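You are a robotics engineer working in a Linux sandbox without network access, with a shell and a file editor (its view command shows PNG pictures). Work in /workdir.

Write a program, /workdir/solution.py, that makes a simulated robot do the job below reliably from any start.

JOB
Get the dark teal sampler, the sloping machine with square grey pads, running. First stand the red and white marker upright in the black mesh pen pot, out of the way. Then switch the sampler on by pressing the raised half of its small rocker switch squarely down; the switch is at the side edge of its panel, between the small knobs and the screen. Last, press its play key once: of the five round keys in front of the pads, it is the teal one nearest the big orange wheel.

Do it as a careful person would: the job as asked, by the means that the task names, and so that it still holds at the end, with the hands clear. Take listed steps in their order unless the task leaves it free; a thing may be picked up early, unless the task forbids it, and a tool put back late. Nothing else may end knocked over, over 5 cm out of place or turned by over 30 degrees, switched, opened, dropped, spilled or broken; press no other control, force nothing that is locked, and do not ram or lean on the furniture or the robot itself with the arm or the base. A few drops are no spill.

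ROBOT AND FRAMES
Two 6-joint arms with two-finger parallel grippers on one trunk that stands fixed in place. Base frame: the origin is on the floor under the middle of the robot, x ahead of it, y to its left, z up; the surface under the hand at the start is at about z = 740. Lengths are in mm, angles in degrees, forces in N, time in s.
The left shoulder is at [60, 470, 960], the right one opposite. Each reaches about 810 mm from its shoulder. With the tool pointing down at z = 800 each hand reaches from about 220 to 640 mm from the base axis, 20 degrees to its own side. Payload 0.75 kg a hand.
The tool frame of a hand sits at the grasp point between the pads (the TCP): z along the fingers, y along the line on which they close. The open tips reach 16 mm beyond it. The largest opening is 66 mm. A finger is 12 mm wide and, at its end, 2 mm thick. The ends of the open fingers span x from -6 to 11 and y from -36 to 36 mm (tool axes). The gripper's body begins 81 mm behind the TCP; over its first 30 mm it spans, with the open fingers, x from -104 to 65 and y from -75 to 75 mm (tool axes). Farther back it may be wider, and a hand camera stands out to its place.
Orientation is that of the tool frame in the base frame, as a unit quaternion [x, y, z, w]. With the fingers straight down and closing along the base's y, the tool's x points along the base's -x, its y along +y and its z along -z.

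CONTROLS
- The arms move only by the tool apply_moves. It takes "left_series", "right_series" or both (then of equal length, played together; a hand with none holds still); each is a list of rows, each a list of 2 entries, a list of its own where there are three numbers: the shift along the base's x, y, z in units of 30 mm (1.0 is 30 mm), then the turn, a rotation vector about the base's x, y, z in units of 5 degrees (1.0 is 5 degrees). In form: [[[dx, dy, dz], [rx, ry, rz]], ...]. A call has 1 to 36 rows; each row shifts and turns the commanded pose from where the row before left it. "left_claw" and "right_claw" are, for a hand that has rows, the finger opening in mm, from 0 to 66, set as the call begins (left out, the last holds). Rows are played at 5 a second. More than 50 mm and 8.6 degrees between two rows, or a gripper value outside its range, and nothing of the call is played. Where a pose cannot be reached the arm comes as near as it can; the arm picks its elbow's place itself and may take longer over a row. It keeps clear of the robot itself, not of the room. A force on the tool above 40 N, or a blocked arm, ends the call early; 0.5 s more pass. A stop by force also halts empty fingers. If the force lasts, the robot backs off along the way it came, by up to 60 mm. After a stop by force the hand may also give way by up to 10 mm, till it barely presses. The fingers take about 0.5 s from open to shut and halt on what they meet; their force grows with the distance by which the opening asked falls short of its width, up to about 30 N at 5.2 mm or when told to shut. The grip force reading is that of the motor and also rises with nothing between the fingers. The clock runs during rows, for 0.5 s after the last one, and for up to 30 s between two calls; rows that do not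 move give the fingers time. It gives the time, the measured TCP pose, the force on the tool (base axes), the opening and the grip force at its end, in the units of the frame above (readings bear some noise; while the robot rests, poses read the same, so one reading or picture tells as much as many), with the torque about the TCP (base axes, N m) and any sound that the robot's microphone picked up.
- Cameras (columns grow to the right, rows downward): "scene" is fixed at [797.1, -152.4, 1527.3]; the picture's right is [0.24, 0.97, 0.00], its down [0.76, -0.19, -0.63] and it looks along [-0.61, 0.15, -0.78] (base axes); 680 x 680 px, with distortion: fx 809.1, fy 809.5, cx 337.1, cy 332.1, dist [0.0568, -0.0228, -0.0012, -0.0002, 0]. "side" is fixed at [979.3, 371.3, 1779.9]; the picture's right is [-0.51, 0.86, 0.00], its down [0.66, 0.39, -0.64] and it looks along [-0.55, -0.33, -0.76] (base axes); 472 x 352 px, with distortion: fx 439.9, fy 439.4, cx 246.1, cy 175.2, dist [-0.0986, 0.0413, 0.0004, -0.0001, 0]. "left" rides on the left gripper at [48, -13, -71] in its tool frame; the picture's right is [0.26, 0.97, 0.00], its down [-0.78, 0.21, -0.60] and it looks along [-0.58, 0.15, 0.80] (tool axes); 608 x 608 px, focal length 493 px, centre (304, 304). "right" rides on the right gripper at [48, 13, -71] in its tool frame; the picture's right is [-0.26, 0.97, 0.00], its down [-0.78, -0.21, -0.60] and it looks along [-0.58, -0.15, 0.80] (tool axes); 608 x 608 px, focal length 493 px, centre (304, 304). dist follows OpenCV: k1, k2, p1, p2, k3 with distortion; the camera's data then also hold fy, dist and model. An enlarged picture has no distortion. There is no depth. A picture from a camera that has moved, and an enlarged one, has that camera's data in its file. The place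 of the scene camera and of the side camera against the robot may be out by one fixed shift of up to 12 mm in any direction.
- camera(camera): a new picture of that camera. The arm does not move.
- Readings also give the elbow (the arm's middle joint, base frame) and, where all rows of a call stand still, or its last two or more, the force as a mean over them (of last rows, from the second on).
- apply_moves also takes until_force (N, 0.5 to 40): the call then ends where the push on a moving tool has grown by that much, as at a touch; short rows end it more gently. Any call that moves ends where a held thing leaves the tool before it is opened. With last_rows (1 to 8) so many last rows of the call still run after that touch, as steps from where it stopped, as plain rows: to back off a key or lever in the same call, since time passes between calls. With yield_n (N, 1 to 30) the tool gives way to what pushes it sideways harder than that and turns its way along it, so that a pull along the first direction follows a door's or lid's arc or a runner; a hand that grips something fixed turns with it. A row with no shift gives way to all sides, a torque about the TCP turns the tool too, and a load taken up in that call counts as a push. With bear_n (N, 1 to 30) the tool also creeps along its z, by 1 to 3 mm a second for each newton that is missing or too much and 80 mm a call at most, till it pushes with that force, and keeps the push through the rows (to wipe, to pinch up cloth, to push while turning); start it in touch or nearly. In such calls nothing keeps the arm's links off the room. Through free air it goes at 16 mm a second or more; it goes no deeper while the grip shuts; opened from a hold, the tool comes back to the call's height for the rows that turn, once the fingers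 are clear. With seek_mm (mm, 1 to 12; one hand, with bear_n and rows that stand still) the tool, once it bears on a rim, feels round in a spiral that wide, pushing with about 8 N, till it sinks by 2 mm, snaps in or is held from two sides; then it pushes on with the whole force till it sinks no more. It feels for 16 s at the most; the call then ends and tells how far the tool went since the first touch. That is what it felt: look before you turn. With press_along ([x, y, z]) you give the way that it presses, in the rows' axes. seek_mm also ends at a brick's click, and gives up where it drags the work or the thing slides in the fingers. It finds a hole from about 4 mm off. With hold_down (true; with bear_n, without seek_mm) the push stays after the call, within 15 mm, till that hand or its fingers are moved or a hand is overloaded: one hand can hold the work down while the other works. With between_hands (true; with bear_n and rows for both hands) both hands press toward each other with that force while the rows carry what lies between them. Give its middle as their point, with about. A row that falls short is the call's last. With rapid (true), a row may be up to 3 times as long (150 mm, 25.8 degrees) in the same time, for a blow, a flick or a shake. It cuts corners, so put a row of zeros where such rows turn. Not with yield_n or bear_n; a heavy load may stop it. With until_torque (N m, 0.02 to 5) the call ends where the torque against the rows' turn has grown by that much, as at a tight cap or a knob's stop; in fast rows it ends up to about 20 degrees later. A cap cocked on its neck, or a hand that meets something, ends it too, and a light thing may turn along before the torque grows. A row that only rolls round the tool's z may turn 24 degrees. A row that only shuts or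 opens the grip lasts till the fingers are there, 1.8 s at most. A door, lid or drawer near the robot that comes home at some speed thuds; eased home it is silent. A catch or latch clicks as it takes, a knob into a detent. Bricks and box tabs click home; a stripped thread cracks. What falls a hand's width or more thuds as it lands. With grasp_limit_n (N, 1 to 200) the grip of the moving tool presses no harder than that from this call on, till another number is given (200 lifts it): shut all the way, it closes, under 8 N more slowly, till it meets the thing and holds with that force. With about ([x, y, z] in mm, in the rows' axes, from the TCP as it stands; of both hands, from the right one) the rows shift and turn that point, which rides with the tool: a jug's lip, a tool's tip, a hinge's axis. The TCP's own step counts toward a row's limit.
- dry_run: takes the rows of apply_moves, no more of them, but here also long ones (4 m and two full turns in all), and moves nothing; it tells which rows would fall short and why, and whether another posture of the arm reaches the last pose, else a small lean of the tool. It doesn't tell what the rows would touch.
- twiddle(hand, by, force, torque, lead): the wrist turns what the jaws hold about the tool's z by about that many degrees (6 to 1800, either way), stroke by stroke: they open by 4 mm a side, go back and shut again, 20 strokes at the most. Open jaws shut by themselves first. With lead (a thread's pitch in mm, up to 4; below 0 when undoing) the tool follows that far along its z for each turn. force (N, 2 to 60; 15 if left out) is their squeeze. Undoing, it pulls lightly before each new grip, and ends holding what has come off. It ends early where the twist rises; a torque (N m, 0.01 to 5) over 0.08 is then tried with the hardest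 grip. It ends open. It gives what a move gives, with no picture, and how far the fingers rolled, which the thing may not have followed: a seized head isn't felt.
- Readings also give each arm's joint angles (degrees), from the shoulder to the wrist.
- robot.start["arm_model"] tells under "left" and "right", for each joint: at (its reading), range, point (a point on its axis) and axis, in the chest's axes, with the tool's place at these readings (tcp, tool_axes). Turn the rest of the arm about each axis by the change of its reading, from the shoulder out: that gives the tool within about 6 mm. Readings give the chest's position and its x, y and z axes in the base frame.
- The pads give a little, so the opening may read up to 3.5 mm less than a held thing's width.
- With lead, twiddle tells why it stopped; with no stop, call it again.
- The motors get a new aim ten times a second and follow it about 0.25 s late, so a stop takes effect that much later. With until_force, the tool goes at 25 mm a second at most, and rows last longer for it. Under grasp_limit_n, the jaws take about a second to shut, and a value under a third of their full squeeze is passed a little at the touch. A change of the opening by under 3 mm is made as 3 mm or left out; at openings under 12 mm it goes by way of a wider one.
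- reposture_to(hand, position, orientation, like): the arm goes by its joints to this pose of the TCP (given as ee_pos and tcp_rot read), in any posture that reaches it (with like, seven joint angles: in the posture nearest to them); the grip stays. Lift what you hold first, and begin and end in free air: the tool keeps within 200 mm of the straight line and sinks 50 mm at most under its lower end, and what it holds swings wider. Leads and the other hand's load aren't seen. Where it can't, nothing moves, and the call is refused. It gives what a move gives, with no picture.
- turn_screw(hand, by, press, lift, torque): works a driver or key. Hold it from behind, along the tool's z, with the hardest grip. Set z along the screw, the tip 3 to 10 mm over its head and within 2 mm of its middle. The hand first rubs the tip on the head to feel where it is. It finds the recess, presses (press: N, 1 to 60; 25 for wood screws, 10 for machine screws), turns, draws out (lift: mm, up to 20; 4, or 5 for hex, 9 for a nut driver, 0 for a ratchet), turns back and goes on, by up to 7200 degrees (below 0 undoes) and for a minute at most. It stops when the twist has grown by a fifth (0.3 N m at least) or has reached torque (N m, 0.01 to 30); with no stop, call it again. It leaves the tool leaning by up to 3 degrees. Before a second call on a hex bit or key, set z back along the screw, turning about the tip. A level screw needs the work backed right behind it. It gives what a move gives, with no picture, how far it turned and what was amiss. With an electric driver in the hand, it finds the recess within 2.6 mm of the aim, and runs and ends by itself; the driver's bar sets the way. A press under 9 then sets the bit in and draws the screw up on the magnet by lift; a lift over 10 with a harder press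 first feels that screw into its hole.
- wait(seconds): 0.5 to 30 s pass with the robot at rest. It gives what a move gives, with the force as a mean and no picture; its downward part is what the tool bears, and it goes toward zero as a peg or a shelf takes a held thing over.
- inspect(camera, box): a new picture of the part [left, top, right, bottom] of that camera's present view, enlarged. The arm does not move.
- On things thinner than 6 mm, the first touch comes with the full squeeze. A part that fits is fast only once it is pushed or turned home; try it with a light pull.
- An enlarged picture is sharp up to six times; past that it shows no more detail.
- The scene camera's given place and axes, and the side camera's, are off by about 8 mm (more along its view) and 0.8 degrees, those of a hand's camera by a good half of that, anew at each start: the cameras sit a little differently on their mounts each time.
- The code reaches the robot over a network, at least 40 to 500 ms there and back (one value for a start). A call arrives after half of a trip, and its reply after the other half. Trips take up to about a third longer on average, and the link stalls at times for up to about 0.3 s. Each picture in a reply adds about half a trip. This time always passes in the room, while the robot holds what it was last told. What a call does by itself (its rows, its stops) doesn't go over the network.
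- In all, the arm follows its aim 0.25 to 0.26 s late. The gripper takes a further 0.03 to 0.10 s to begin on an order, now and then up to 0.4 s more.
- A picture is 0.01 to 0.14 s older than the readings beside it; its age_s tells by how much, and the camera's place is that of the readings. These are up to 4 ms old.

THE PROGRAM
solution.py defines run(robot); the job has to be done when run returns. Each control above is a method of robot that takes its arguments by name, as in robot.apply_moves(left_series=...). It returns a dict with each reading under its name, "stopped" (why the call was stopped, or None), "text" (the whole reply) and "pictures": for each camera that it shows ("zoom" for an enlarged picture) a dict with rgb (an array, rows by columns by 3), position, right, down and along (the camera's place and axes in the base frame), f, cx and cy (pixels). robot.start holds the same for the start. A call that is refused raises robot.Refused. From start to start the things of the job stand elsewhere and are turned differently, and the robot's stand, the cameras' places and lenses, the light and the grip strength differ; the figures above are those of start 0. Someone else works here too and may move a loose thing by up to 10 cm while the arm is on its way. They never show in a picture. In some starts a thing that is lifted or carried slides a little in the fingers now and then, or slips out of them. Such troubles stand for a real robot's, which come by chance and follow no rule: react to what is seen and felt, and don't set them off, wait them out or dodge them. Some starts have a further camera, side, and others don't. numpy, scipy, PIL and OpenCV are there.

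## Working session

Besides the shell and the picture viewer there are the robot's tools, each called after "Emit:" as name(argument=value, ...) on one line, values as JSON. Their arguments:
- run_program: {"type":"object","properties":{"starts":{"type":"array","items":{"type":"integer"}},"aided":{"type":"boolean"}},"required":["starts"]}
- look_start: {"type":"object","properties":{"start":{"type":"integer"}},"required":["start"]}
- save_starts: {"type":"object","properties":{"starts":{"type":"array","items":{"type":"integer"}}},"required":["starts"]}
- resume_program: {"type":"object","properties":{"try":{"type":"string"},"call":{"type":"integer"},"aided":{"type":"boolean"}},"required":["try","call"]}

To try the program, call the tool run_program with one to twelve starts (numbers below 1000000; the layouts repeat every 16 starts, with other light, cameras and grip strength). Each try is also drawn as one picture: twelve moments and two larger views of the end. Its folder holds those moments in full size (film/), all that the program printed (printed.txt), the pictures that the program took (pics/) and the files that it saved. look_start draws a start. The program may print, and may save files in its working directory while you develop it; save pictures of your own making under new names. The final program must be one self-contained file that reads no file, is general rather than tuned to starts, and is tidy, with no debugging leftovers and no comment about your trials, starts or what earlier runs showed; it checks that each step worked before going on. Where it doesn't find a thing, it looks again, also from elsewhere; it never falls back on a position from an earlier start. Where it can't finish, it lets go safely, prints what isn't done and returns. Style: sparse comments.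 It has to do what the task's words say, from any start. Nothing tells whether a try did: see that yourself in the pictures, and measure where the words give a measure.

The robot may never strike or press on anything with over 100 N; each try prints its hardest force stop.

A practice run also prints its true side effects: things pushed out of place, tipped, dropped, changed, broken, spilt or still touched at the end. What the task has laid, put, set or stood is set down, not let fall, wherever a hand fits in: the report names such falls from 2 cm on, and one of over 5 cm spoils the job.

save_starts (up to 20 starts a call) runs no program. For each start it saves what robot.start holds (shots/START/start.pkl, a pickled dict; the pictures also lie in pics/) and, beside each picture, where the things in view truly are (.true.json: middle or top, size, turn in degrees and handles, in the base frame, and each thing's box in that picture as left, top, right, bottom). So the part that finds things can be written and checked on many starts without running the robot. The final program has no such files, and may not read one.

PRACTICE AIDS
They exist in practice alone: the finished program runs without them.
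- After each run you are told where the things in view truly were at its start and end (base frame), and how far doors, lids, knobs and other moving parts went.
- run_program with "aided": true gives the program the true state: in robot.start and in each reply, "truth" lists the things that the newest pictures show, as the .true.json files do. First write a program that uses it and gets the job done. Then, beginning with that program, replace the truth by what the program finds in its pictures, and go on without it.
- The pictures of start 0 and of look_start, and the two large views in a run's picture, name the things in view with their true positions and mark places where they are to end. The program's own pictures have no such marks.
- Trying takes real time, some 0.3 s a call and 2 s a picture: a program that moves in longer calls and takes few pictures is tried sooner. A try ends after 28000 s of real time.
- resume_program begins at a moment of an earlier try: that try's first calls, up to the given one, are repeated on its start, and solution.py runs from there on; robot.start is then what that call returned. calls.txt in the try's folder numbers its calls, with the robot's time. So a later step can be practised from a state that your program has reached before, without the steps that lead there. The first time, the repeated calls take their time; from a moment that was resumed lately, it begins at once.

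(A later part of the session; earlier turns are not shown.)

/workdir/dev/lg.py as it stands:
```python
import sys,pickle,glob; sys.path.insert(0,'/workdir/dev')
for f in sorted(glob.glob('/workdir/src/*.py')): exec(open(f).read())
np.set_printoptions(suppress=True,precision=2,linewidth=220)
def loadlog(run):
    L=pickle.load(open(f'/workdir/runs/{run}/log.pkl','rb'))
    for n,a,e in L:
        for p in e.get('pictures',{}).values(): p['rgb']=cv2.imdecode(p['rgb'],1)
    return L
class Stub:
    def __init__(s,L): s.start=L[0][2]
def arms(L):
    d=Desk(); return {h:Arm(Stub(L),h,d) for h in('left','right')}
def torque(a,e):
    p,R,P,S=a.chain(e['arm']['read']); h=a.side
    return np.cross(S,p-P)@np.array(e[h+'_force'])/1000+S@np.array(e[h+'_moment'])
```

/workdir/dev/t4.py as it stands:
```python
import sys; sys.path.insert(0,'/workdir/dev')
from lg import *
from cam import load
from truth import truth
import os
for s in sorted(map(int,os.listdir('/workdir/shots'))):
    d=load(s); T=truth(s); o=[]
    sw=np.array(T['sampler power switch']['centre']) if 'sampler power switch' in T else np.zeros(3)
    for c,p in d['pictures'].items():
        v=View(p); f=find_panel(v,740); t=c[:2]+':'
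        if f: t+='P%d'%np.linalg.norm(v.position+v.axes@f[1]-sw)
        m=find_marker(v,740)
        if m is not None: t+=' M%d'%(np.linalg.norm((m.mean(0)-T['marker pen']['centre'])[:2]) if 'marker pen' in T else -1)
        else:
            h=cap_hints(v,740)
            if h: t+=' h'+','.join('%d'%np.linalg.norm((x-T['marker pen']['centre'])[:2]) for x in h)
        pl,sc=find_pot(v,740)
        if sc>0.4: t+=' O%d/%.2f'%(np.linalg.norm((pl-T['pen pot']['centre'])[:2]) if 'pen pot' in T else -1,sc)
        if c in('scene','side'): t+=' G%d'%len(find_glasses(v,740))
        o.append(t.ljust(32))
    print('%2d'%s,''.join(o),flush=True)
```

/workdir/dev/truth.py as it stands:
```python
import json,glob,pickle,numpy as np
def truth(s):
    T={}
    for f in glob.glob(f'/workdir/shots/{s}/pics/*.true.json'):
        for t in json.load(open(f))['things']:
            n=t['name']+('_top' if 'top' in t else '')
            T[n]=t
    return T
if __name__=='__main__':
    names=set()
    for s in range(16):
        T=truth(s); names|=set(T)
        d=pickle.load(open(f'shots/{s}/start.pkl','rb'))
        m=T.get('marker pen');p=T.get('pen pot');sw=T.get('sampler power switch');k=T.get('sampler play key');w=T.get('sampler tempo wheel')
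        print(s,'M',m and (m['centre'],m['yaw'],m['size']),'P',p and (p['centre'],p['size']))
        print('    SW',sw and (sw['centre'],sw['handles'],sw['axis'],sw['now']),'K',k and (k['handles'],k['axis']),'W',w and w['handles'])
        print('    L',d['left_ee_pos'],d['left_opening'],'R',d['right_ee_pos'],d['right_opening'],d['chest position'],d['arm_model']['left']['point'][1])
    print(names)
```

```bash
cd /workdir && python3 - <<'EOF'
s=open('dev/t4.py').read()
a=s.index("        else:\n            h=cap_hints"); b=s.index("        pl,sc=find_pot")
open('dev/t4.py','w').write(s[:a]+s[b:])
EOF
(cd dev && python3 g.py 2>&1 | grep -v "^      " ) ; (cd dev; python3 t4.py)
```

```text
0 cost 31 slant 14 lean 14 capup 1 body 21 | place 11 az -80 1.4s   ||  cost 29 slant 21 lean 14 capup 1 body 21 | place 13 az 100 0.6s
1 cost 11 slant 14 lean 0 capup 1 body 50 | place 5 az -150 1.1s   ||  cost 39 slant 21 lean -0 capup 0 body 42 | place 20 az 90 0.6s
2 cost 87 slant 7 lean 7 capup 1 body 8 | place 48 az 70 1.4s   ||  regrasp 289 0.8s
3 cost 44 slant 14 lean 14 capup 1 body 12 | place 7 az -130 1.4s   ||  cost 48 slant 21 lean 14 capup 1 body 12 | place 10 az 100 0.5s
4 cost 10 slant 28 lean 7 capup 1 body 42 | place 7 az -10 0.4s   ||  cost 10 slant 21 lean 0 capup 1 body 55 | place 8 az -20 0.6s
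5 cost 15 slant 14 lean -7 capup 1 body 42 | place 6 az 60 1.5s   ||  regrasp 253 0.8s
6 cost 23 slant 28 lean -7 capup 0 body 25 | place 5 az -150 1.7s   ||  cost 30 slant 21 lean 0 capup 0 body 29 | place 12 az 100 0.6s
7 cost 12 slant 14 lean -0 capup 1 body 41 | place 4 az -150 1.7s   ||  regrasp 285 0.8s
8 cost 59 slant 14 lean 14 capup 0 body 12 | place 7 az -120 1.6s   ||  cost 62 slant 14 lean 14 capup 0 body 12 | place 10 az 100 0.7s
9 cost 43 slant 14 lean 14 capup 1 body 12 | place 6 az 60 1.4s   ||  cost 71 slant 21 lean 14 capup 1 body 8 | place 27 az 80 0.2s
10 cost 11 slant 14 lean 0 capup 1 body 31 | place 6 az -150 1.4s   ||  cost 69 slant 7 lean -21 capup 1 body 49 | place 34 az 110 0.4s
11 cost 15 slant 14 lean 7 capup 1 body 22 | place 6 az 70 1.4s   ||  regrasp 259 0.5s
12 cost 20 slant 28 lean 0 capup 0 body 27 | place 5 az -140 0.7s   ||  regrasp 267 0.5s
13 cost 28 slant 14 lean 0 capup 0 body 37 | place 7 az 40 1.2s   ||  cost 35 slant 21 lean -0 capup 0 body 28 | place 9 az 90 0.7s
14 cost 36 slant 14 lean -14 capup 1 body 17 | place 9 az -100 1.7s   ||  cost 64 slant 14 lean 14 capup 0 body 12 | place 10 az 110 0.8s
15 cost 21 slant 28 lean 0 capup 0 body 44 | place 6 az -140 1.6s   ||  cost 28 slant 28 lean 0 capup 0 body 44 | place 7 az 100 0.8s
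 0 sc:P21 M16 O16/0.71 G1          ri:P5                           le: O15/0.81                    si:P7 O8/0.52 G1                
 1 sc:P15 M14 O12/0.61 G1          ri:P20                          le: M5 O8/0.75                  si:P16 G2                       
 2 sc:P19 M20 O22/0.75 G1          ri:P25                          le: O2/0.73                     si: O9/0.42 G2                  
 3 sc: M17 O6/0.50 G2              ri:P11                          le:                             si:P13 M11 O19/0.55 G1          
 4 sc:P16 M0 O-1/0.56 G1           ri:P22                          le:                             si: O-1/0.49 G1                 
 5 sc:P21 O15/0.57 G1              ri:P9                           le: O43/0.51                    si: O18/0.52 G2                 
 6 sc: M11 O14/0.46 G1             ri:P14                          le:                             si:P13 G1                       
 7 sc:P34 M14 O23/0.46 G2          ri:P14                          le: M10 O5/0.48                 si: G1                          
 8 sc:P18 O18/0.74 G2              ri:P26                          le:                             si:P7 O7/0.60 G1                
 9 sc:P11 M10 O11/0.75 G0          ri:P17                          le: O21/0.72                    si:P16 O18/0.61 G1              
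10 sc: M7 O12/0.48 G1              ri:P12                          le:                             si:P20 M16 O26/0.42 G2          
11 sc:P18 M22 O27/0.43 G2          ri:P32                          le: M20 O25/0.45                si:P18 M12 O15/0.74 G1          
12 sc:P23 M8 O16/0.60 G1           ri:P22                          le:                             si:P20 O22/0.50 G1              
13 sc: M29 O29/0.71 G1             ri:P4                           le: O11/0.77                    si:P10 O12/0.49 G2              
14 sc:P26 O16/0.65 G2              ri:P42                          le: O10/0.81                    si:P17 O8/0.54 G1               
15 sc:P23 M12 O12/0.75 G1          ri:P19                          le: O9/0.95                     si: G2                          
16 sc:P17 M15 O18/0.59 G2          ri:P12                          le:                             si:P16 M16 O15/0.69 G1          
17 sc:P10 M10 O11/0.52 G1          ri:P19                          le: M5 O7/0.74                  si:P7 G2                        
18 sc: M8 O-1/0.68 G1              ri:P20                          le: O-1/0.69                    si: M7 O-1/0.61 G1              
19 sc: M20 O13/0.65 G1             ri:P26                          le:                             si:P21 G2                       
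20 sc:P14 M10 O-1/0.76 G1          ri:P27                          le: O-1/0.50                    si:P8 M6 O-1/0.40 G1            
21 sc:P19 M13 O-1/0.61 G1          ri:P8                           le: M39 O-1/0.42                si: O-1/0.68 G0                 
22 sc:P13 M1 G1                    ri:P13                          le:                             si:P19 G1                       
23 sc:P21 M31 O38/0.67 G2          ri:P3                           le: M7 O14/0.48                 si: G2                          
24 sc:P17 M19 O20/0.68 G1          ri:P28                          le:                             si:P13 M4 O13/0.47 G2           
25 sc:P25 O8/0.50 G1               ri:P9                           le: O18/0.69                    si:P22 M18 O20/0.68 G1          
26 sc:P19 M5 O-1/0.44 G1           ri:P10                          le: O-1/0.67                    si: G2                          
27 sc:P15 M11 O11/0.71 G1          ri:P21                          le:                             si:P17 G2                       
28 sc: M15 O18/0.59 G1             ri:P35                          le: O8/0.82                     si: O22/0.45 G1                 
29 sc:P21 M15 G1                   ri:P7                           le: O10/0.71                    si:P27 O15/0.50 G2              
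30 sc: M4 O7/0.70 G1               ri:P51                          le: O14/0.53                    si:P17 O5/0.66 G1               
31 sc:P22 M26 O34/0.71 G2          ri:P22 M28                      le: O12/0.88                    si:P17 O14/0.58 G1              
36 sc: M31 O-1/0.49 G1             ri:P24                          le:                             si: O-1/0.55 G1                 
52 sc:P15 M12 O9/0.44 G1           ri:P25                          le: O34/0.69                    si: G1                          
68 sc: M10 O-1/0.66 G1             ri:P26                          le: O-1/0.73                    si:P16 O-1/0.43 G1              
84 sc: M11 O-1/0.57 G1             ri:P22                          le:                             si: G1                          
```

Emit:
run_program(starts=[15,17,18,19,20,24], aided=true)

```text
start 15: the program ran to its end; ended at 244 s after 99 calls; force stops 0; side effects: marker on the floor; picture: runs/029_start15/film.png
truly, at the start (base frame, mm): marker pen middle [360.0, 39.0, 749.0], turned 45.0 degrees; pen pot top [317.0, 171.0, 744.0], turned 175.0 degrees; sampler power switch middle [618.0, -33.0, 822.0], turned to -12.0 degrees (shut -12.0, open 12.0); sampler play key middle [564.0, -246.0, 807.0], slid to -0.0 (shut 0.0, open 2.0); pen pot middle [317.0, 171.0, 789.0], turned 175.0 degrees; drinking glass middle [516.0, 186.0, 799.0], turned -90.0 degrees; computer mouse scroll wheel middle [392.0, 321.0, 767.0], turned to -0.0 degrees (shut 0.0, open 360.0); computer mouse middle [365.0, 319.0, 761.0], turned -92.0 degrees; sampler tempo wheel middle [514.0, -100.0, 814.0], turned to 90.0 degrees (shut 0.0, open 270.0); sampler record gain knob middle [563.0, -58.0,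 823.0], turned to 135.0 degrees (shut 0.0, open 270.0); sampler bar key middle [516.0, -146.0, 806.0], slid to -0.0 (shut 0.0, open 2.0); sampler step key middle [525.0, -166.0, 806.0], slid to -0.0 (shut 0.0, open 2.0); sampler tap key middle [535.0, -185.0, 806.0], slid to -0.0 (shut 0.0, open 2.0); midi keyboard high g key middle [631.0, 143.0, 794.0], turned to -0.0 degrees (shut 0.0, open 3.0); midi keyboard high a key middle [631.0, 119.0, 794.0], turned to -0.0 degrees (shut 0.0, open 3.0); midi keyboard high d key middle [626.0, 213.0, 794.0], turned to -0.0 degrees (shut 0.0, open 3.0)
truly, at the end (base frame, mm): pen pot top [317.0, 171.0, 744.0], turned 175.0 degrees; sampler power switch middle [618.0, -33.0, 822.0], turned to -12.0 degrees (shut -12.0, open 12.0); sampler play key middle [564.0, -246.0, 807.0], slid to -0.0 (shut 0.0, open 2.0); computer mouse middle [365.0, 319.0, 761.0], turned -92.0 degrees; computer keyboard enter key middle [356.0, 554.0, 750.0], slid to -0.0 (shut 0.0, open 2.0); sampler save key middle [614.0, -355.0, 807.0], slid to -0.0 (shut 0.0, open 2.0); sampler record key middle [598.0, -318.0, 807.0], slid to -0.0 (shut 0.0, open 2.0); sampler erase key middle [631.0, -391.0, 807.0], slid to -0.0 (shut 0.0, open 2.0); charging pad middle [462.0, 400.0, 745.0], turned -90.0 degrees; sampler stop key middle [581.0, -282.0, 807.0], slid to -0.0 (shut 0.0, open 2.0); pad controller pad eleven middle [518.0, -654.0, 762.0], slid to -0.0 (shut 0.0, open 2.0); sampler undo key middle [544.0, -205.0, 806.0], slid to -0.0 (shut 0.0, open 2.0); sampler pad four middle [659.0, -334.0, 812.0], slid to -0.0 (shut 0.0, open 2.0); sampler pad three middle [643.0, -297.0, 812.0], slid to -0.0 (shut 0.0, open 2.0); sampler pad five middle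 [676.0, -370.0, 812.0], slid to -0.0 (shut 0.0, open 2.0); pad controller pad twelve middle [568.0, -654.0, 762.0], slid to -0.0 (shut 0.0, open 2.0)
truly, parts that move: sampler power switch turns from -12 (shut) to 12 (open) degrees: -12 at the start, -12 to -12 on the way, -12 at the end; sampler play key slides from 0 (shut) to 2 (open) mm: -0 at the start, -0 to -0 on the way, -0 at the end; computer mouse scroll wheel turns from 0 (shut) to 360 (open) degrees: -0 at the start, -0 to -0 on the way, -0 at the end; sampler tempo wheel turns from 0 (shut) to 270 (open) degrees: 90 at the start, 90 to 90 on the way, 90 at the end; sampler record gain knob turns from 0 (shut) to 270 (open) degrees: 135 at the start, 135 to 135 on the way, 135 at the end; sampler bar key slides from 0 (shut) to 2 (open) mm: -0 at the start, -0 to -0 on the way, -0 at the end; sampler step key slides from 0 (shut) to 2 (open) mm: -0 at the start, -0 to -0 on the way, -0 at the end; sampler tap key slides from 0 (shut) to 2 (open) mm: -0 at the start, -0 to -0 on the way, -0 at the end
lost in check_hold
lost in check_hold
lost in check_hold
Stopped, as the marker was not found: the marker is not in the pot, the sampler is not switched on, the play key is not pressed
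calls 100 pics 43 cpu 23

start 17: the program ran to its end; ended at 219 s after 79 calls; force stops 0; side effects: none; picture: runs/029_start17/film.png
truly, at the start (base frame, mm): marker pen middle [346.0, 64.0, 749.0], turned 50.0 degrees; pen pot top [265.0, 255.0, 744.0], turned 27.0 degrees; sampler power switch middle [618.0, 17.0, 822.0], turned to -12.0 degrees (shut -12.0, open 12.0); sampler play key middle [564.0, -196.0, 807.0], slid to -0.0 (shut 0.0, open 2.0); sampler bar key middle [516.0, -96.0, 806.0], slid to -0.0 (shut 0.0, open 2.0); sampler tempo wheel middle [514.0, -50.0, 814.0], turned to 90.0 degrees (shut 0.0, open 270.0); sampler step key middle [525.0, -116.0, 806.0], slid to -0.0 (shut 0.0, open 2.0); sampler tap key middle [535.0, -135.0, 806.0], slid to -0.0 (shut 0.0, open 2.0); sampler loop key middle [540.0, -85.0, 808.0], slid to -0.0 (shut 0.0, open 2.0); sampler undo key middle [544.0, -155.0, 806.0], slid to -0.0 (shut 0.0, open 2.0); sampler song key middle [549.0, -105.0, 808.0], slid to -0.0 (shut 0.0, open 2.0); sampler trim key middle [558.0, -125.0, 808.0], slid to -0.0 (shut 0.0, open 2.0); sampler load key middle [567.0, -144.0, 808.0], slid to -0.0 (shut 0.0, open 2.0); pen pot middle [265.0, 255.0, 789.0], turned 27.0 degrees; sampler record gain knob middle [563.0, -8.0, 823.0], turned to 135.0 degrees (shut 0.0, open 270.0); sampler volume knob middle [579.0, -42.0, 823.0], turned to 135.0 degrees (shut 0.0, open 270.0)
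truly, at the end (base frame, mm): marker pen middle [266.0, 258.0, 811.0], turned -147.0 degrees; pen pot top [265.0, 255.0, 744.0], turned 27.0 degrees; sampler power switch middle [618.0, 17.0, 823.0], turned to 12.0 degrees (shut -12.0, open 12.0); sampler play key middle [564.0, -196.0, 807.0], slid to -0.0 (shut 0.0, open 2.0); computer mouse scroll wheel middle [392.0, 371.0, 767.0], turned to -0.0 degrees (shut 0.0, open 360.0); computer mouse middle [365.0, 369.0, 761.0], turned -92.0 degrees; charging pad middle [462.0, 450.0, 745.0], turned -90.0 degrees; pen pot middle [265.0, 255.0, 789.0], turned 27.0 degrees; computer keyboard enter key middle [356.0, 604.0, 750.0], slid to -0.0 (shut 0.0, open 2.0); pad controller pad eleven middle [518.0, -604.0, 762.0], slid to -0.0 (shut 0.0, open 2.0); drinking glass middle [516.0, 236.0, 799.0], turned -90.0 degrees; sampler save key middle [614.0, -305.0, 807.0], slid to -0.0 (shut 0.0, open 2.0); sampler erase key middle [631.0, -341.0, 807.0], slid to -0.0 (shut 0.0, open 2.0); midi keyboard middle d key middle [626.0, 428.0, 794.0], turned to -0.0 degrees (shut 0.0, open 3.0); sampler record key middle [598.0, -268.0, 807.0], slid to -0.0 (shut 0.0, open 2.0); pad controller pad twelve middle [568.0, -604.0, 762.0], slid to -0.0 (shut 0.0, open 2.0)
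truly, parts that move: sampler power switch turns from -12 (shut) to 12 (open) degrees: -12 at the start, -12 to 12 on the way, 12 at the end; sampler play key slides from 0 (shut) to 2 (open) mm: -0 at the start, -0 to 2 on the way, -0 at the end; sampler bar key slides from 0 (shut) to 2 (open) mm: -0 at the start, -0 to -0 on the way, -0 at the end; sampler tempo wheel turns from 0 (shut) to 270 (open) degrees: 90 at the start, 90 to 90 on the way, 90 at the end; sampler step key slides from 0 (shut) to 2 (open) mm: -0 at the start, -0 to -0 on the way, -0 at the end; sampler tap key slides from 0 (shut) to 2 (open) mm: -0 at the start, -0 to -0 on the way, -0 at the end; sampler loop key slides from 0 (shut) to 2 (open) mm: -0 at the start, -0 to -0 on the way, -0 at the end; sampler undo key slides from 0 (shut) to 2 (open) mm: -0 at the start, -0 to -0 on the way, -0 at the end
press l 7 clicks 1
press r 5 clicks 1
Done: the marker stands in the pot, the sampler is on and its play key was pressed.
calls 80 pics 25 cpu 16

start 18: the program ran to its end; ended at 231 s after 79 calls; force stops 0; side effects: none; picture: runs/029_start18/film.png
truly, at the start (base frame, mm): marker pen middle [304.0, 139.0, 749.0], turned -158.0 degrees; pen pot top [305.0, 251.0, 744.0], turned 153.0 degrees; sampler power switch middle [568.0, 17.0, 822.0], turned to -12.0 degrees (shut -12.0, open 12.0); sampler play key middle [514.0, -196.0, 807.0], slid to -0.0 (shut 0.0, open 2.0); sampler tempo wheel middle [464.0, -50.0, 814.0], turned to 90.0 degrees (shut 0.0, open 270.0); sampler bar key middle [466.0, -96.0, 806.0], slid to -0.0 (shut 0.0, open 2.0); sampler step key middle [475.0, -116.0, 806.0], slid to -0.0 (shut 0.0, open 2.0); sampler loop key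 middle [489.0, -85.0, 808.0], slid to -0.0 (shut 0.0, open 2.0); sampler tap key middle [485.0, -136.0, 806.0], slid to -0.0 (shut 0.0, open 2.0); sampler song key middle [499.0, -105.0, 808.0], slid to -0.0 (shut 0.0, open 2.0); sampler record gain knob middle [513.0, -9.0, 823.0], turned to 135.0 degrees (shut 0.0, open 270.0); sampler undo key middle [494.0, -155.0, 806.0], slid to -0.0 (shut 0.0, open 2.0); sampler trim key middle [508.0, -125.0, 808.0], slid to -0.0 (shut 0.0, open 2.0); sampler volume knob middle [529.0, -42.0, 823.0], turned to 135.0 degrees (shut 0.0, open 270.0); sampler attack slider middle [538.0, -77.0, 820.0], slid to 8.0 (shut 0.0, open 50.0); sampler load key middle [517.0, -145.0, 808.0], slid to -0.0 (shut 0.0, open 2.0)
truly, at the end (base frame, mm): marker pen middle [301.0, 233.0, 811.0], turned -93.0 degrees; pen pot top [306.0, 251.0, 744.0], turned 153.0 degrees; sampler power switch middle [569.0, 17.0, 823.0], turned to 12.0 degrees (shut -12.0, open 12.0); sampler play key middle [514.0, -196.0, 807.0], slid to -0.0 (shut 0.0, open 2.0); computer mouse scroll wheel middle [342.0, 370.0, 767.0], turned to -0.0 degrees (shut 0.0, open 360.0); computer mouse middle [315.0, 369.0, 761.0], turned -92.0 degrees; charging pad middle [412.0, 450.0, 745.0], turned -90.0 degrees; computer keyboard up key middle [287.0, 589.0, 748.0], slid to -0.0 (shut 0.0, open 2.0); pen pot middle [306.0, 251.0, 789.0], turned 153.0 degrees; computer keyboard right key middle [266.0, 585.0, 747.0], slid to -0.0 (shut 0.0, open 2.0); computer keyboard down key middle [262.0, 606.0, 747.0], slid to -0.0 (shut 0.0, open 2.0); sampler erase key middle [581.0, -341.0, 807.0], slid to -0.0 (shut 0.0, open 2.0); pad controller pad eleven middle [468.0, -604.0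, 762.0], slid to -0.0 (shut 0.0, open 2.0); sampler save key middle [564.0, -305.0, 807.0], slid to -0.0 (shut 0.0, open 2.0); drinking glass middle [466.0, 236.0, 799.0], turned -90.0 degrees; midi keyboard middle e key middle [588.0, 403.0, 794.0], turned to -0.0 degrees (shut 0.0, open 3.0)
truly, parts that move: sampler power switch turns from -12 (shut) to 12 (open) degrees: -12 at the start, -12 to 12 on the way, 12 at the end; sampler play key slides from 0 (shut) to 2 (open) mm: -0 at the start, -0 to 2 on the way, -0 at the end; sampler tempo wheel turns from 0 (shut) to 270 (open) degrees: 90 at the start, 90 to 90 on the way, 90 at the end; sampler bar key slides from 0 (shut) to 2 (open) mm: -0 at the start, -0 to -0 on the way, -0 at the end; sampler step key slides from 0 (shut) to 2 (open) mm: -0 at the start, -0 to -0 on the way, -0 at the end; sampler loop key slides from 0 (shut) to 2 (open) mm: -0 at the start, -0 to -0 on the way, -0 at the end; sampler tap key slides from 0 (shut) to 2 (open) mm: -0 at the start, -0 to -0 on the way, -0 at the end; sampler song key slides from 0 (shut) to 2 (open) mm: -0 at the start, -0 to -0 on the way, -0 at the end
press l 7 clicks 1
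press r 5 clicks 1
Done: the marker stands in the pot, the sampler is on and its play key was pressed.
calls 80 pics 25 cpu 18

start 19: the program ran to its end; ended at 236 s after 82 calls; force stops 0; side effects: none; picture: runs/029_start19/film.png
truly, at the start (base frame, mm): marker pen middle [333.0, 116.0, 749.0], turned -179.0 degrees; pen pot top [272.0, 219.0, 744.0], turned 96.0 degrees; sampler power switch middle [568.0, -33.0, 822.0], turned to -12.0 degrees (shut -12.0, open 12.0); sampler play key middle [514.0, -246.0, 807.0], slid to -0.0 (shut 0.0, open 2.0); pen pot middle [272.0, 219.0, 789.0], turned 96.0 degrees; drinking glass middle [466.0, 186.0, 799.0], turned -90.0 degrees; sampler tempo wheel middle [464.0, -100.0, 814.0], turned to 90.0 degrees (shut 0.0, open 270.0); computer mouse scroll wheel middle [342.0, 321.0, 767.0], turned to -0.0 degrees (shut 0.0, open 360.0); sampler bar key middle [466.0, -146.0, 806.0], slid to -0.0 (shut 0.0, open 2.0); computer mouse middle [315.0, 319.0, 761.0], turned -92.0 degrees; sampler step key middle [475.0, -166.0, 806.0], slid to -0.0 (shut 0.0, open 2.0); sampler loop key middle [490.0, -135.0, 808.0], slid to -0.0 (shut 0.0, open 2.0); sampler record gain knob middle [513.0, -58.0, 823.0], turned to 135.0 degrees (shut 0.0, open 270.0); sampler tap key middle [485.0, -185.0, 806.0], slid to -0.0 (shut 0.0, open 2.0); sampler song key middle [499.0, -155.0, 808.0], slid to -0.0 (shut 0.0, open 2.0); midi keyboard high g key middle [581.0, 143.0, 794.0], turned to -0.0 degrees (shut 0.0, open 3.0)
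truly, at the end (base frame, mm): marker pen middle [271.0, 215.0, 811.0], turned -94.0 degrees; pen pot top [273.0, 218.0, 744.0], turned 97.0 degrees; sampler power switch middle [569.0, -33.0, 823.0], turned to 12.0 degrees (shut -12.0, open 12.0); sampler play key middle [514.0, -246.0, 807.0], slid to -0.0 (shut 0.0, open 2.0); computer mouse scroll wheel middle [342.0, 321.0, 767.0], turned to -0.0 degrees (shut 0.0, open 360.0); computer keyboard close bracket key middle [328.0, 547.0, 751.0], slid to -0.0 (shut 0.0, open 2.0); computer keyboard delete key middle [349.0, 551.0, 753.0], slid to -0.0 (shut 0.0, open 2.0); computer keyboard up key middle [287.0, 539.0, 748.0], slid to -0.0 (shut 0.0, open 2.0); computer mouse middle [315.0, 319.0, 761.0], turned -92.0 degrees; charging pad middle [412.0, 400.0, 745.0], turned -90.0 degrees; computer keyboard enter key middle [306.0, 554.0, 750.0], slid to -0.0 (shut 0.0, open 2.0); computer keyboard open bracket key middle [324.0, 568.0, 751.0], slid to -0.0 (shut 0.0, open 2.0); computer keyboard minus key middle [345.0, 572.0, 753.0], slid to -0.0 (shut 0.0, open 2.0); computer keyboard slash key middle [283.0, 560.0, 748.0], slid to -0.0 (shut 0.0, open 2.0); computer keyboard p key middle [320.0, 589.0, 751.0], slid to -0.0 (shut 0.0, open 2.0); computer keyboard zero key middle [341.0, 593.0, 753.0], slid to -0.0 (shut 0.0, open 2.0)
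truly, parts that move: sampler power switch turns from -12 (shut) to 12 (open) degrees: -12 at the start, -12 to 12 on the way, 12 at the end; sampler play key slides from 0 (shut) to 2 (open) mm: -0 at the start, -0 to 2 on the way, -0 at the end; sampler tempo wheel turns from 0 (shut) to 270 (open) degrees: 90 at the start, 90 to 90 on the way, 90 at the end; computer mouse scroll wheel turns from 0 (shut) to 360 (open) degrees: -0 at the start, -0 to -0 on the way, -0 at the end; sampler bar key slides from 0 (shut) to 2 (open) mm: -0 at the start, -0 to -0 on the way, -0 at the end; sampler step key slides from 0 (shut) to 2 (open) mm: -0 at the start, -0 to -0 on the way, -0 at the end; sampler loop key slides from 0 (shut) to 2 (open) mm: -0 at the start, -0 to -0 on the way, -0 at the end; sampler record gain knob turns from 0 (shut) to 270 (open) degrees: 135 at the start, 135 to 135 on the way, 135 at the end
press r 7 clicks 1
press r 5 clicks 1
Done: the marker stands in the pot, the sampler is on and its play key was pressed.
calls 83 pics 28 cpu 20

start 20: the program ran to its end; ended at 297 s after 127 calls; force stops 1, the hardest at 40 N; side effects: none; picture: runs/029_start20/film.png
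truly, at the start (base frame, mm): marker pen middle [288.0, -66.0, 749.0], turned 31.0 degrees; pen pot top [512.0, -55.0, 744.0], turned 41.0 degrees; sampler power switch middle [484.0, -389.0, 822.0], turned to -12.0 degrees (shut -12.0, open 12.0); sampler play key middle [296.0, -502.0, 807.0], slid to -0.0 (shut 0.0, open 2.0); sampler tempo wheel middle [363.0, -364.0, 814.0], turned to 90.0 degrees (shut 0.0, open 270.0); sampler bar key middle [333.0, -397.0, 806.0], slid to -0.0 (shut 0.0, open 2.0); sampler step key middle [325.0, -418.0, 806.0], slid to -0.0 (shut 0.0, open 2.0); sampler loop key middle [357.0, -406.0, 808.0], slid to -0.0 (shut 0.0, open 2.0); sampler song key middle [349.0, -427.0, 808.0], slid to -0.0 (shut 0.0, open 2.0); sampler tap key middle [318.0, -438.0, 806.0], slid to -0.0 (shut 0.0, open 2.0); sampler volume knob middle [415.0, -404.0, 823.0], turned to 135.0 degrees (shut 0.0, open 270.0); sampler record gain knob middle [428.0, -369.0, 823.0], turned to 135.0 degrees (shut 0.0, open 270.0); sampler trim key middle [342.0, -447.0, 808.0], slid to -0.0 (shut 0.0, open 2.0); sampler attack slider middle [397.0, -434.0, 820.0], slid to 8.0 (shut 0.0, open 50.0); sampler undo key middle [310.0, -459.0, 806.0], slid to -0.0 (shut 0.0, open 2.0); sampler decay slider middle [384.0, -457.0, 819.0], slid to 4.0 (shut 0.0, open 50.0)
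truly, at the end (base frame, mm): marker pen middle [526.0, -60.0, 809.0], turned -17.0 degrees; pen pot top [514.0, -55.0, 744.0], turned 41.0 degrees; sampler power switch middle [485.0, -390.0, 823.0], turned to 11.8 degrees (shut -12.0, open 12.0); sampler play key middle [296.0, -502.0, 807.0], slid to -0.0 (shut 0.0, open 2.0); sampler decay slider middle [384.0, -457.0, 819.0], slid to 4.0 (shut 0.0, open 50.0); sampler filter slider middle [400.0, -491.0, 822.0], slid to 30.0 (shut 0.0, open 50.0); sampler attack slider middle [397.0, -434.0, 820.0], slid to 8.0 (shut 0.0, open 50.0); sampler load key middle [334.0, -468.0, 808.0], slid to -0.0 (shut 0.0, open 2.0); sampler trim key middle [342.0, -447.0, 808.0], slid to -0.0 (shut 0.0, open 2.0); sampler song key middle [349.0, -427.0, 808.0], slid to -0.0 (shut 0.0, open 2.0); sampler pad one middle [342.0, -519.0, 812.0], slid to -0.0 (shut 0.0, open 2.0); sampler undo key middle [310.0, -459.0, 806.0], slid to -0.0 (shut 0.0, open 2.0); sampler tap key middle [318.0, -438.0, 806.0], slid to -0.0 (shut 0.0, open 2.0); sampler volume knob middle [415.0, -404.0, 823.0], turned to 135.0 degrees (shut 0.0, open 270.0); sampler step key middle [325.0, -418.0, 806.0], slid to -0.0 (shut 0.0, open 2.0); sampler loop key middle [357.0, -406.0, 808.0], slid to -0.0 (shut 0.0, open 2.0)
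truly, parts that move: sampler power switch turns from -12 (shut) to 12 (open) degrees: -12 at the start, -12 to 12 on the way, 11.8 at the end; sampler play key slides from 0 (shut) to 2 (open) mm: -0 at the start, -0 to 2 on the way, -0 at the end; sampler tempo wheel turns from 0 (shut) to 270 (open) degrees: 90 at the start, 90 to 90 on the way, 90 at the end; sampler bar key slides from 0 (shut) to 2 (open) mm: -0 at the start, -0 to -0 on the way, -0 at the end; sampler step key slides from 0 (shut) to 2 (open) mm: -0 at the start, -0 to -0 on the way, -0 at the end; sampler loop key slides from 0 (shut) to 2 (open) mm: -0 at the start, -0 to -0 on the way, -0 at the end; sampler song key slides from 0 (shut) to 2 (open) mm: -0 at the start, -0 to -0 on the way, -0 at the end; sampler tap key slides from 0 (shut) to 2 (open) mm: -0 at the start, -0 to -0 on the way, -0 at the end
lost in follow_marker
stop: stopped in row 2 (right hand): the force on the tool passed its limit  elbow 38
press r 7 clicks 1
press r 5 clicks 1
Done: the marker stands in the pot, the sampler is on and its play key was pressed.
calls 128 pics 47 cpu 16

start 24: the program ran to its end; ended at 223 s after 78 calls; force stops 0; side effects: none; picture: runs/029_start24/film.png
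truly, at the start (base frame, mm): marker pen middle [231.0, 61.0, 749.0], turned 93.0 degrees; sampler power switch middle [568.0, 17.0, 822.0], turned to -12.0 degrees (shut -12.0, open 12.0); sampler play key middle [514.0, -196.0, 807.0], slid to -0.0 (shut 0.0, open 2.0); pen pot middle [278.0, 234.0, 789.0], turned 121.0 degrees; drinking glass middle [466.0, 236.0, 799.0], turned -90.0 degrees; sampler tempo wheel middle [464.0, -50.0, 814.0], turned to 90.0 degrees (shut 0.0, open 270.0); sampler bar key middle [466.0, -96.0, 806.0], slid to -0.0 (shut 0.0, open 2.0); sampler record gain knob middle [513.0, -9.0, 823.0], turned to 135.0 degrees (shut 0.0, open 270.0); sampler step key middle [475.0, -116.0, 806.0], slid to -0.0 (shut 0.0, open 2.0); computer mouse scroll wheel middle [342.0, 370.0, 767.0], turned to -0.0 degrees (shut 0.0, open 360.0); sampler loop key middle [489.0, -85.0, 808.0], slid to -0.0 (shut 0.0, open 2.0); sampler tap key middle [485.0, -136.0, 806.0], slid to -0.0 (shut 0.0, open 2.0); sampler song key middle [499.0, -105.0, 808.0], slid to -0.0 (shut 0.0, open 2.0); computer mouse middle [315.0, 369.0, 761.0], turned -92.0 degrees; sampler undo key middle [494.0, -155.0, 806.0], slid to -0.0 (shut 0.0, open 2.0); sampler trim key middle [508.0, -125.0, 808.0], slid to -0.0 (shut 0.0, open 2.0)
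truly, at the end (base frame, mm): marker pen middle [281.0, 235.0, 811.0], turned -96.0 degrees; sampler power switch middle [569.0, 17.0, 823.0], turned to 12.0 degrees (shut -12.0, open 12.0); sampler play key middle [514.0, -196.0, 807.0], slid to -0.0 (shut 0.0, open 2.0); computer mouse scroll wheel middle [343.0, 376.0, 767.0], turned to -0.0 degrees (shut 0.0, open 360.0); computer mouse middle [315.0, 374.0, 761.0], turned -92.0 degrees; charging pad middle [412.0, 450.0, 745.0], turned -90.0 degrees; pen pot middle [278.0, 234.0, 789.0], turned 121.0 degrees; computer keyboard enter key middle [306.0, 604.0, 750.0], slid to -0.0 (shut 0.0, open 2.0); drinking glass middle [466.0, 236.0, 799.0], turned -90.0 degrees; midi keyboard middle d key middle [576.0, 428.0, 794.0], turned to -0.0 degrees (shut 0.0, open 3.0); pad controller pad eleven middle [468.0, -604.0, 762.0], slid to -0.0 (shut 0.0, open 2.0); midi keyboard tenor a key middle [581.0, 498.0, 794.0], turned to -0.0 degrees (shut 0.0, open 3.0); midi keyboard middle c key middle [588.0, 453.0, 794.0], turned to -0.0 degrees (shut 0.0, open 3.0); midi keyboard tenor b key middle [587.0, 473.0, 794.0], turned to -0.0 degrees (shut 0.0, open 3.0); midi keyboard middle e key middle [588.0, 403.0, 794.0], turned to -0.0 degrees (shut 0.0, open 3.0); midi keyboard middle f key middle [587.0, 382.0, 794.0], turned to -0.0 degrees (shut 0.0, open 3.0)
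truly, parts that move: sampler power switch turns from -12 (shut) to 12 (open) degrees: -12 at the start, -12 to 12 on the way, 12 at the end; sampler play key slides from 0 (shut) to 2 (open) mm: -0 at the start, -0 to 2 on the way, -0 at the end; sampler tempo wheel turns from 0 (shut) to 270 (open) degrees: 90 at the start, 90 to 90 on the way, 90 at the end; sampler bar key slides from 0 (shut) to 2 (open) mm: -0 at the start, -0 to -0 on the way, -0 at the end; sampler record gain knob turns from 0 (shut) to 270 (open) degrees: 135 at the start, 135 to 135 on the way, 135 at the end; sampler step key slides from 0 (shut) to 2 (open) mm: -0 at the start, -0 to -0 on the way, -0 at the end; computer mouse scroll wheel turns from 0 (shut) to 360 (open) degrees: -0 at the start, -0 to -0 on the way, -0 at the end; sampler loop key slides from 0 (shut) to 2 (open) mm: -0 at the start, -0 to -0 on the way, -0 at the end
press l 7 clicks 1
press r 5 clicks 1
Done: the marker stands in the pot, the sampler is on and its play key was pressed.
calls 79 pics 25 cpu 18
```

```bash
cd /workdir && grep -v "reply \[\]" runs/029_start15/notes.txt | sed 's/ band .*//' | cut -c1-220 | grep -v "^#[0-9]* t=[0-9]* \(fit\|sightings\)" | head -120
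```

```text
#2 t=1 anchor left True aim-read [ -0.3 -10.9  -3.5  -0.1   0.7  -0.4]
#3 t=6 travel l [  5.  -16.5 102.7   0.   93.9  -0.1] at [ 330.2  446.9 1084.1] miss [ 0.1  0.2 -0.8]
#4 t=7 anchor right True aim-read [ -0.3 -10.2  -3.3   0.9   0.3  -0.6]
#5 t=12 travel r [  5.  -16.5 102.6  -0.   93.9  -0. ] at [ 330.3 -446.4 1084.7] miss [ 0.2 -0.1 -0.2]
#7 t=12 find_pot [314. 159. 740.] 0.75 m [360.  39. 749.]/45 p [317. 171. 789.]/175
#7 t=12 find_marker [351.8  28.9 749. ] m [360.  39. 749.]/45 p [317. 171. 789.]/175
#8 t=20 travel l [41.  44.6 59.2 58.5 36.  61.3] at [512.5 -56.4 964.3] miss [-0.  -0.3  1.9]
#10 t=26 travel l [ 50.5  41.9  60.1  -2.1  20.  162.3] at [511.4 -72.9 970.4] miss [-0.5  1.4 -4.8]
#13 t=38 travel l [  59.6   47.    53.6  -55.4   38.5 -104.9] at [500.4 -78.4 967.9] miss [-0.1 -0.5 -0.2]
#15 t=42 travel l [ 41.3  48.   48.3   7.   44.2 -90.9] at [565.6   4.2 921.9] miss [-0.3  1.  -8.5]
#17 t=50 travel l [  71.5   33.3   82.8  -32.4   53.4 -127.5] at [311.6  -8.5 877.1] miss [ 1.5 -1.9  5.2]
#18 t=50 fingers left 54
#19 t=55 travel l [  67.4    2.3  109.5  -31.5   59.6 -125.3] at [292.2 144.4 973.2] miss [-0.7 -0.6  1.4]
#20 t=55 find_pot [325.  176.  738.3] 0.84 m [360.  39. 749.]/45 p [317. 171. 789.]/175
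#21 t=58 travel l [  68.7   27.    81.4  -29.9   60.4 -131.5] at [327.7  18.  931.5] miss [-1.7  0.9 -0.2]
#22 t=58 find_marker [368.5  45.2 747.3] m [360.  39. 749.]/45 p [317. 171. 789.]/175
#22 t=58 pick plan left 23 [336.9  13.1 756.7] held [ 24.   0.  -2. -95.   0.  61.] lean 0
#22 t=58 pick plan right 27 [336.9  13.1 756.7] held [ 24.   0.  -2. -95.   0.  61.] lean 0
#22 t=58 pick plan left 23 [336.9  13.1 756.7] held [ 24.   0.  -2. -95.   0.  61.] lean 0
#24 t=74 travel l [ 70.6  58.6  46.6 -24.9  88.1 119.9] at [318.3  -8.1 809.8] miss [ 1.2 -1.2  0.1]
#25 t=74 MARK 0.93 [369.1  46.6 747.5] ax [70. 71.  1.] moved [1.5 1.5] m [360.  39. 749.]/45 p [317. 171. 789.]/175
#26 t=76 line l [330.    7.2 776.1] miss [ 0.2 -1.1 -0.8] [ 0.  -0.  -0.2] F [2.1, -7.5, 3.9] op 41.9 el 52
#27 t=76 MARK 0.93 [368.9  46.4 747.9] ax [70. 71.  1.] moved [0.4 0.6] m [360.  39. 749.]/45 p [317. 171. 789.]/175
#28 t=78 line l [337.2  14.4 756.7] miss [-0.1 -1.1  0.9] [-0.1 -0.1  0. ] F [0.1, -4.6, 6.4] op 41.9 el 54
#29 t=78 MARK 0.93 [368.6  45.8 748.1] ax [70. 71.  0.] moved [0.9 0.6] m [360.  39. 749.]/45 p [317. 171. 789.]/175
#31 t=82 reply ['stopped in row 5 (left hand): the held thing left the tool; the commanded pose is now the measured one']
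#31 t=82 LOST check_hold
#32 t=83 anchor left True aim-read [  0.2 -20.7   0.4  -0.8  -0.3   1.1]
#33 t=87 travel l [42.7 24.1 86.3 30.4 58.3 91. ] at [372.5  65.7 929. ] miss [-1.   1.5 -1.8]
#34 t=87 find_marker [365.6  45.3 747.3] m [359.  40. 749.]/45 p [317. 171. 789.]/175
#34 t=87 pick plan left 23 [333.9  13.2 756.7] held [ 24.   0.  -2. -95.   0.  61.] lean 0
#34 t=87 pick plan right 27 [333.9  13.2 756.7] held [ 24.   0.  -2. -95.   0.  61.] lean 0
#34 t=87 pick plan left 23 [333.9  13.2 756.7] held [ 24.   0.  -2. -95.   0.  61.] lean 0
#35 t=95 travel l [ 70.9  58.3  47.3 -24.9  87.8 120.2] at [313.8  -7.4 812.5] miss [-0.3 -0.5  2.8]
#36 t=95 MARK 0.93 [367.8  48.  747.7] ax [70. 71.  0.] moved [3.6 3.6] m [359.  40. 749.]/45 p [317. 171. 789.]/175
#37 t=97 line l [328.8   8.6 776.1] miss [-1.6  0.7 -0.5] [-0.  -0.  -0.1] F [2.4, -7.0, 4.3] op 41.6 el 54
#38 t=97 MARK 0.93 [367.5  47.4 747.7] ax [70. 71.  1.] moved [0.7 0.8] m [359.  40. 749.]/45 p [317. 171. 789.]/175
#39 t=99 line l [335.7  15.5 756.7] miss [ 0.1 -1.1  0.5] [-0.   0.1 -0.1] F [-1.5, -1.4, 8.7] op 41.8 el 54
#40 t=99 MARK 0.93 [367.3  47.  747.9] ax [70. 71.  0.] moved [0.6 0.5] m [359.  40. 749.]/45 p [317. 171. 789.]/175
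#42 t=103 reply ['stopped in row 5 (left hand): the held thing left the tool; the commanded pose is now the measured one']
#42 t=103 LOST check_hold
#43 t=104 anchor left True aim-read [ -0.4 -13.9  -5.5  -1.6  -0.2  -2.3]
#44 t=108 travel l [42.9 23.8 86.8 30.5 58.1 90.9] at [372.2  63.2 931. ] miss [ 1.5 -1.   0.2]
#45 t=108 find_marker [363.3  43.6 747.3] m [356.  39. 749.]/44 p [317. 171. 789.]/175
#45 t=108 pick plan left 23 [331.3  11.9 756.7] held [ 24.   0.  -2. -95.   0.  61.] lean 0
#45 t=108 pick plan right 27 [331.3  11.9 756.7] held [ 24.   0.  -2. -95.   0.  61.] lean 0
#45 t=108 pick plan left 23 [331.3  11.9 756.7] held [ 24.   0.  -2. -95.   0.  61.] lean 0
#46 t=116 travel l [ 71.3  58.   47.9 -24.9  87.5 120. ] at [311.4  -7.4 808.8] miss [ 0.1  0.5 -0.9]
#47 t=116 MARK 0.93 [365.6  46.1 747.8] ax [71. 70.  0.] moved [3.3 3.4] m [356.  39. 749.]/44 p [317. 171. 789.]/175
#48 t=118 line l [326.    7.3 776.1] miss [-0.8  1.1 -1. ] [-0.1  0.2 -0.3] F [2.6, -6.4, 3.6] op 41.6 el 54
#49 t=118 MARK 0.92 [365.2  45.6 747.9] ax [71. 70.  0.] moved [0.6 0.6] m [356.  39. 749.]/44 p [317. 171. 789.]/175
#50 t=120 line l [333.   14.1 756.7] miss [ 0.  -1.4  0.5] [0.1 0.2 0. ] F [-2.7, 2.8, 7.6] op 41.3 el 54
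#51 t=120 MARK 0.93 [364.9  45.6 748.1] ax [71. 70.  0.] moved [0.4 0.5] m [356.  39. 749.]/44 p [317. 171. 789.]/175
#53 t=125 line l [333.2  12.6 857.2] miss [ 0.4 -1.4  4. ] [-0.3  0.   0.2] F [-2.2, 2.7, -9.4] op 15.7 el 51
#54 t=125 MARK 0.95 [365.5  43.7 847.2] ax [ 70.  71. -10.] moved [ 2.4 10.9] m [358.  37. 848.]/45 p [317. 171. 789.]/175
#54 t=125 HOLD [ 23.  -0.  -4. -90.   1.  71.] 15.7
#55 t=128 reply ['heard: thud, thud', 'stopped in row 9 (left hand): the held thing left the tool; the commanded pose is now the measured one']
#55 t=128 LOST check_hold
#56 t=130 anchor left True aim-read [  0.5 -13.3  -9.   -2.2   3.3  -0.9]
#57 t=135 travel l [ 32.4  -2.6 109.7  30.1  63.1  88.9] at [ 329.6  193.6 1003.3] miss [ 1.8 -0.9  3.5]
#58 t=135 find_pot [326.  176.  738.3] 0.94 m [ 335. -395.    8.]/13 p [317. 171. 789.]/175
#59 t=140 travel l [ 38.6  33.7  58.5  19.7 114.5  39.5] at [356.1 157.3 995.9] miss [ 0.9  0.7 -1.2]
#60 t=140 find_pot [325.  177.  738.3] 0.81 m [ 335. -395.    8.]/13 p [317. 171. 789.]/175
#60 t=140 STANDS False m [ 335. -395.    8.]/13 p [317. 171. 789.]/175
#61 t=145 travel l [ 59.8   4.9  98.5 -21.8  82.  -64. ] at [ 304.6  194.1 1000.8] miss [-0.6 -0.6  2. ]
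#62 t=145 find_pot [326.  177.  738.3] 0.86 m [ 335. -395.    8.]/13 p [317. 171. 789.]/175
#62 t=145 STANDS False m [ 335. -395.    8.]/13 p [317. 171. 789.]/175
#62 t=145 STANDS False m [ 335. -395.    8.]/13 p [317. 171. 789.]/175
#63 t=149 travel l [  66.2   38.8   60.7  -21.9   84.2 -109.1] at [338.2  24.7 920.4] miss [-0.  -0.  -1.4]
#64 t=149 find_marker False m [ 335. -395.    8.]/13 p [317. 171. 789.]/175
#65 t=154 travel l [  78.8   -4.7  117.8  -49.2   47.8 -103.2] at [ 246.5  104.4 1003.4] miss [-0.3  0.9 -0.5]
#66 t=154 find_marker False m [ 335. -395.    8.]/13 p [317. 171. 789.]/175
#67 t=162 travel l [  5.  -16.5 102.7   0.   93.9  -0.1] at [ 330.2  446.7 1084.7] miss [ 0.1  0.  -0.2]
#69 t=162 find_marker False m [ 335. -395.    8.]/13 p [317. 171. 789.]/175
#69 t=162 find_marker False m [ 335. -395.    8.]/13 p [317. 171. 789.]/175
#70 t=167 travel l [ 44.8  20.2  67.7   2.  117.1   4.6] at [ 321.8  200.2 1050.4] miss [-0.1 -1.4 -0.5]
#71 t=167 find_marker False m [ 335. -395.    8.]/13 p [317. 171. 789.]/175
#72 t=172 travel l [ 47.8  24.4  62.2  26.   79.3 102.9] at [ 348.9   23.9 1050.5] miss [-0.2  0.7 -1.2]
#73 t=172 find_marker False m [ 335. -395.    8.]/13 p [317. 171. 789.]/175
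#74 t=176 travel l [ 53.2  21.7  72.6  -1.4  45.7 162.1] at [ 419.1   -1.7 1039.8] miss [ 0.1  1.3 -1.6]
#75 t=176 find_marker False m [ 335. -395.    8.]/13
#76 t=179 travel l [ 34.3  19.8  67.   -0.5  73.2 161.6] at [ 495.3  176.4 1051.1] miss [ 0.1  0.9 -0.2]
#77 t=179 find_marker False m [ 335. -395.    8.]/13
#78 t=183 travel l [ 68.7  33.7  53.   -1.1  53.4 161.7] at [ 298.8 -129.5 1043. ] miss [ 2.1 -1.   1.6]
#79 t=183 find_marker False m [ 335. -395.    8.]/13
#80 t=192 travel l [-15.9 -18.2 115.5  28.9  74.5  88.9] at [ 365.5  460.2 1052.3] miss [-1.1 -0.8  0.6]
#81 t=192 find_marker False m [ 335. -395.    8.]/13
#82 t=197 travel r [ 44.8  20.1  67.9   2.  116.9   4.7] at [ 321.  -202.1 1049.6] miss [-0.5 -0.8 -0.6]
#83 t=197 find_marker False 
#84 t=202 travel r [ 47.8  24.5  62.3  26.   79.2 102.8] at [ 349.4  -23.4 1049.6] miss [-0.1 -0.6 -1.5]
#85 t=202 find_marker False 
#86 t=206 travel r [ 53.1  21.7  72.6  -1.3  45.6 162. ] at [ 420.2    2.  1039.5] miss [ 0.6 -0.9 -1.4]
#87 t=206 find_marker False 
#88 t=209 travel r [ 34.2  19.8  67.1  -0.5  73.1 161.5] at [ 498.5 -176.7 1052.7] miss [ 2.9 -0.8  1.9]
#89 t=209 find_marker False 
#90 t=213 travel r [ 68.6  33.6  53.1  -1.   53.3 161.6] at [ 298.2  128.  1039.8] miss [ 0.9 -0.7 -1.1]
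#91 t=213 find_marker False p [317. 171. 789.]/175
#92 t=222 travel r [-16.  -18.1 115.5  28.9  74.4  88.8] at [ 367.5 -460.5 1050.2] miss [ 0.4  0.6 -0.9]
#93 t=222 find_marker False 
#94 t=227 travel l [ 32.2  -2.6 109.7  30.1  63.1  88.9] at [ 329.6  196.7 1000.5] miss [0.9 1.1 0.7]
#95 t=227 find_pot [325.  177.  738.3] 0.93 p [317. 171. 789.]/175
#96 t=232 travel l [ 38.6  33.3  59.2  19.6 114.3  39.4] at [353.3 157.4 994.9] miss [-0.8 -0.2 -2.2]
#97 t=232 find_pot [324.  177.  738.3] 0.82 p [317. 171. 789.]/175
#97 t=232 STANDS False p [317. 171. 789.]/175
#98 t=237 travel l [ 60.    4.8  98.7 -21.8  81.9 -64. ] at [303.7 192.6 997.9] miss [-0.5 -2.2 -0.8]
#99 t=237 find_pot [326.  176.  738.3] 0.86 p [317. 171. 789.]/175
#99 t=237 STANDS False p [317. 171. 789.]/175
#99 t=237 STANDS False p [317. 171. 789.]/175
#100 t=243 travel l [  5.  -16.5 102.7   0.   93.9  -0.1] at [ 330.6  447.4 1084.8] miss [ 0.5  0.7 -0.1]
```

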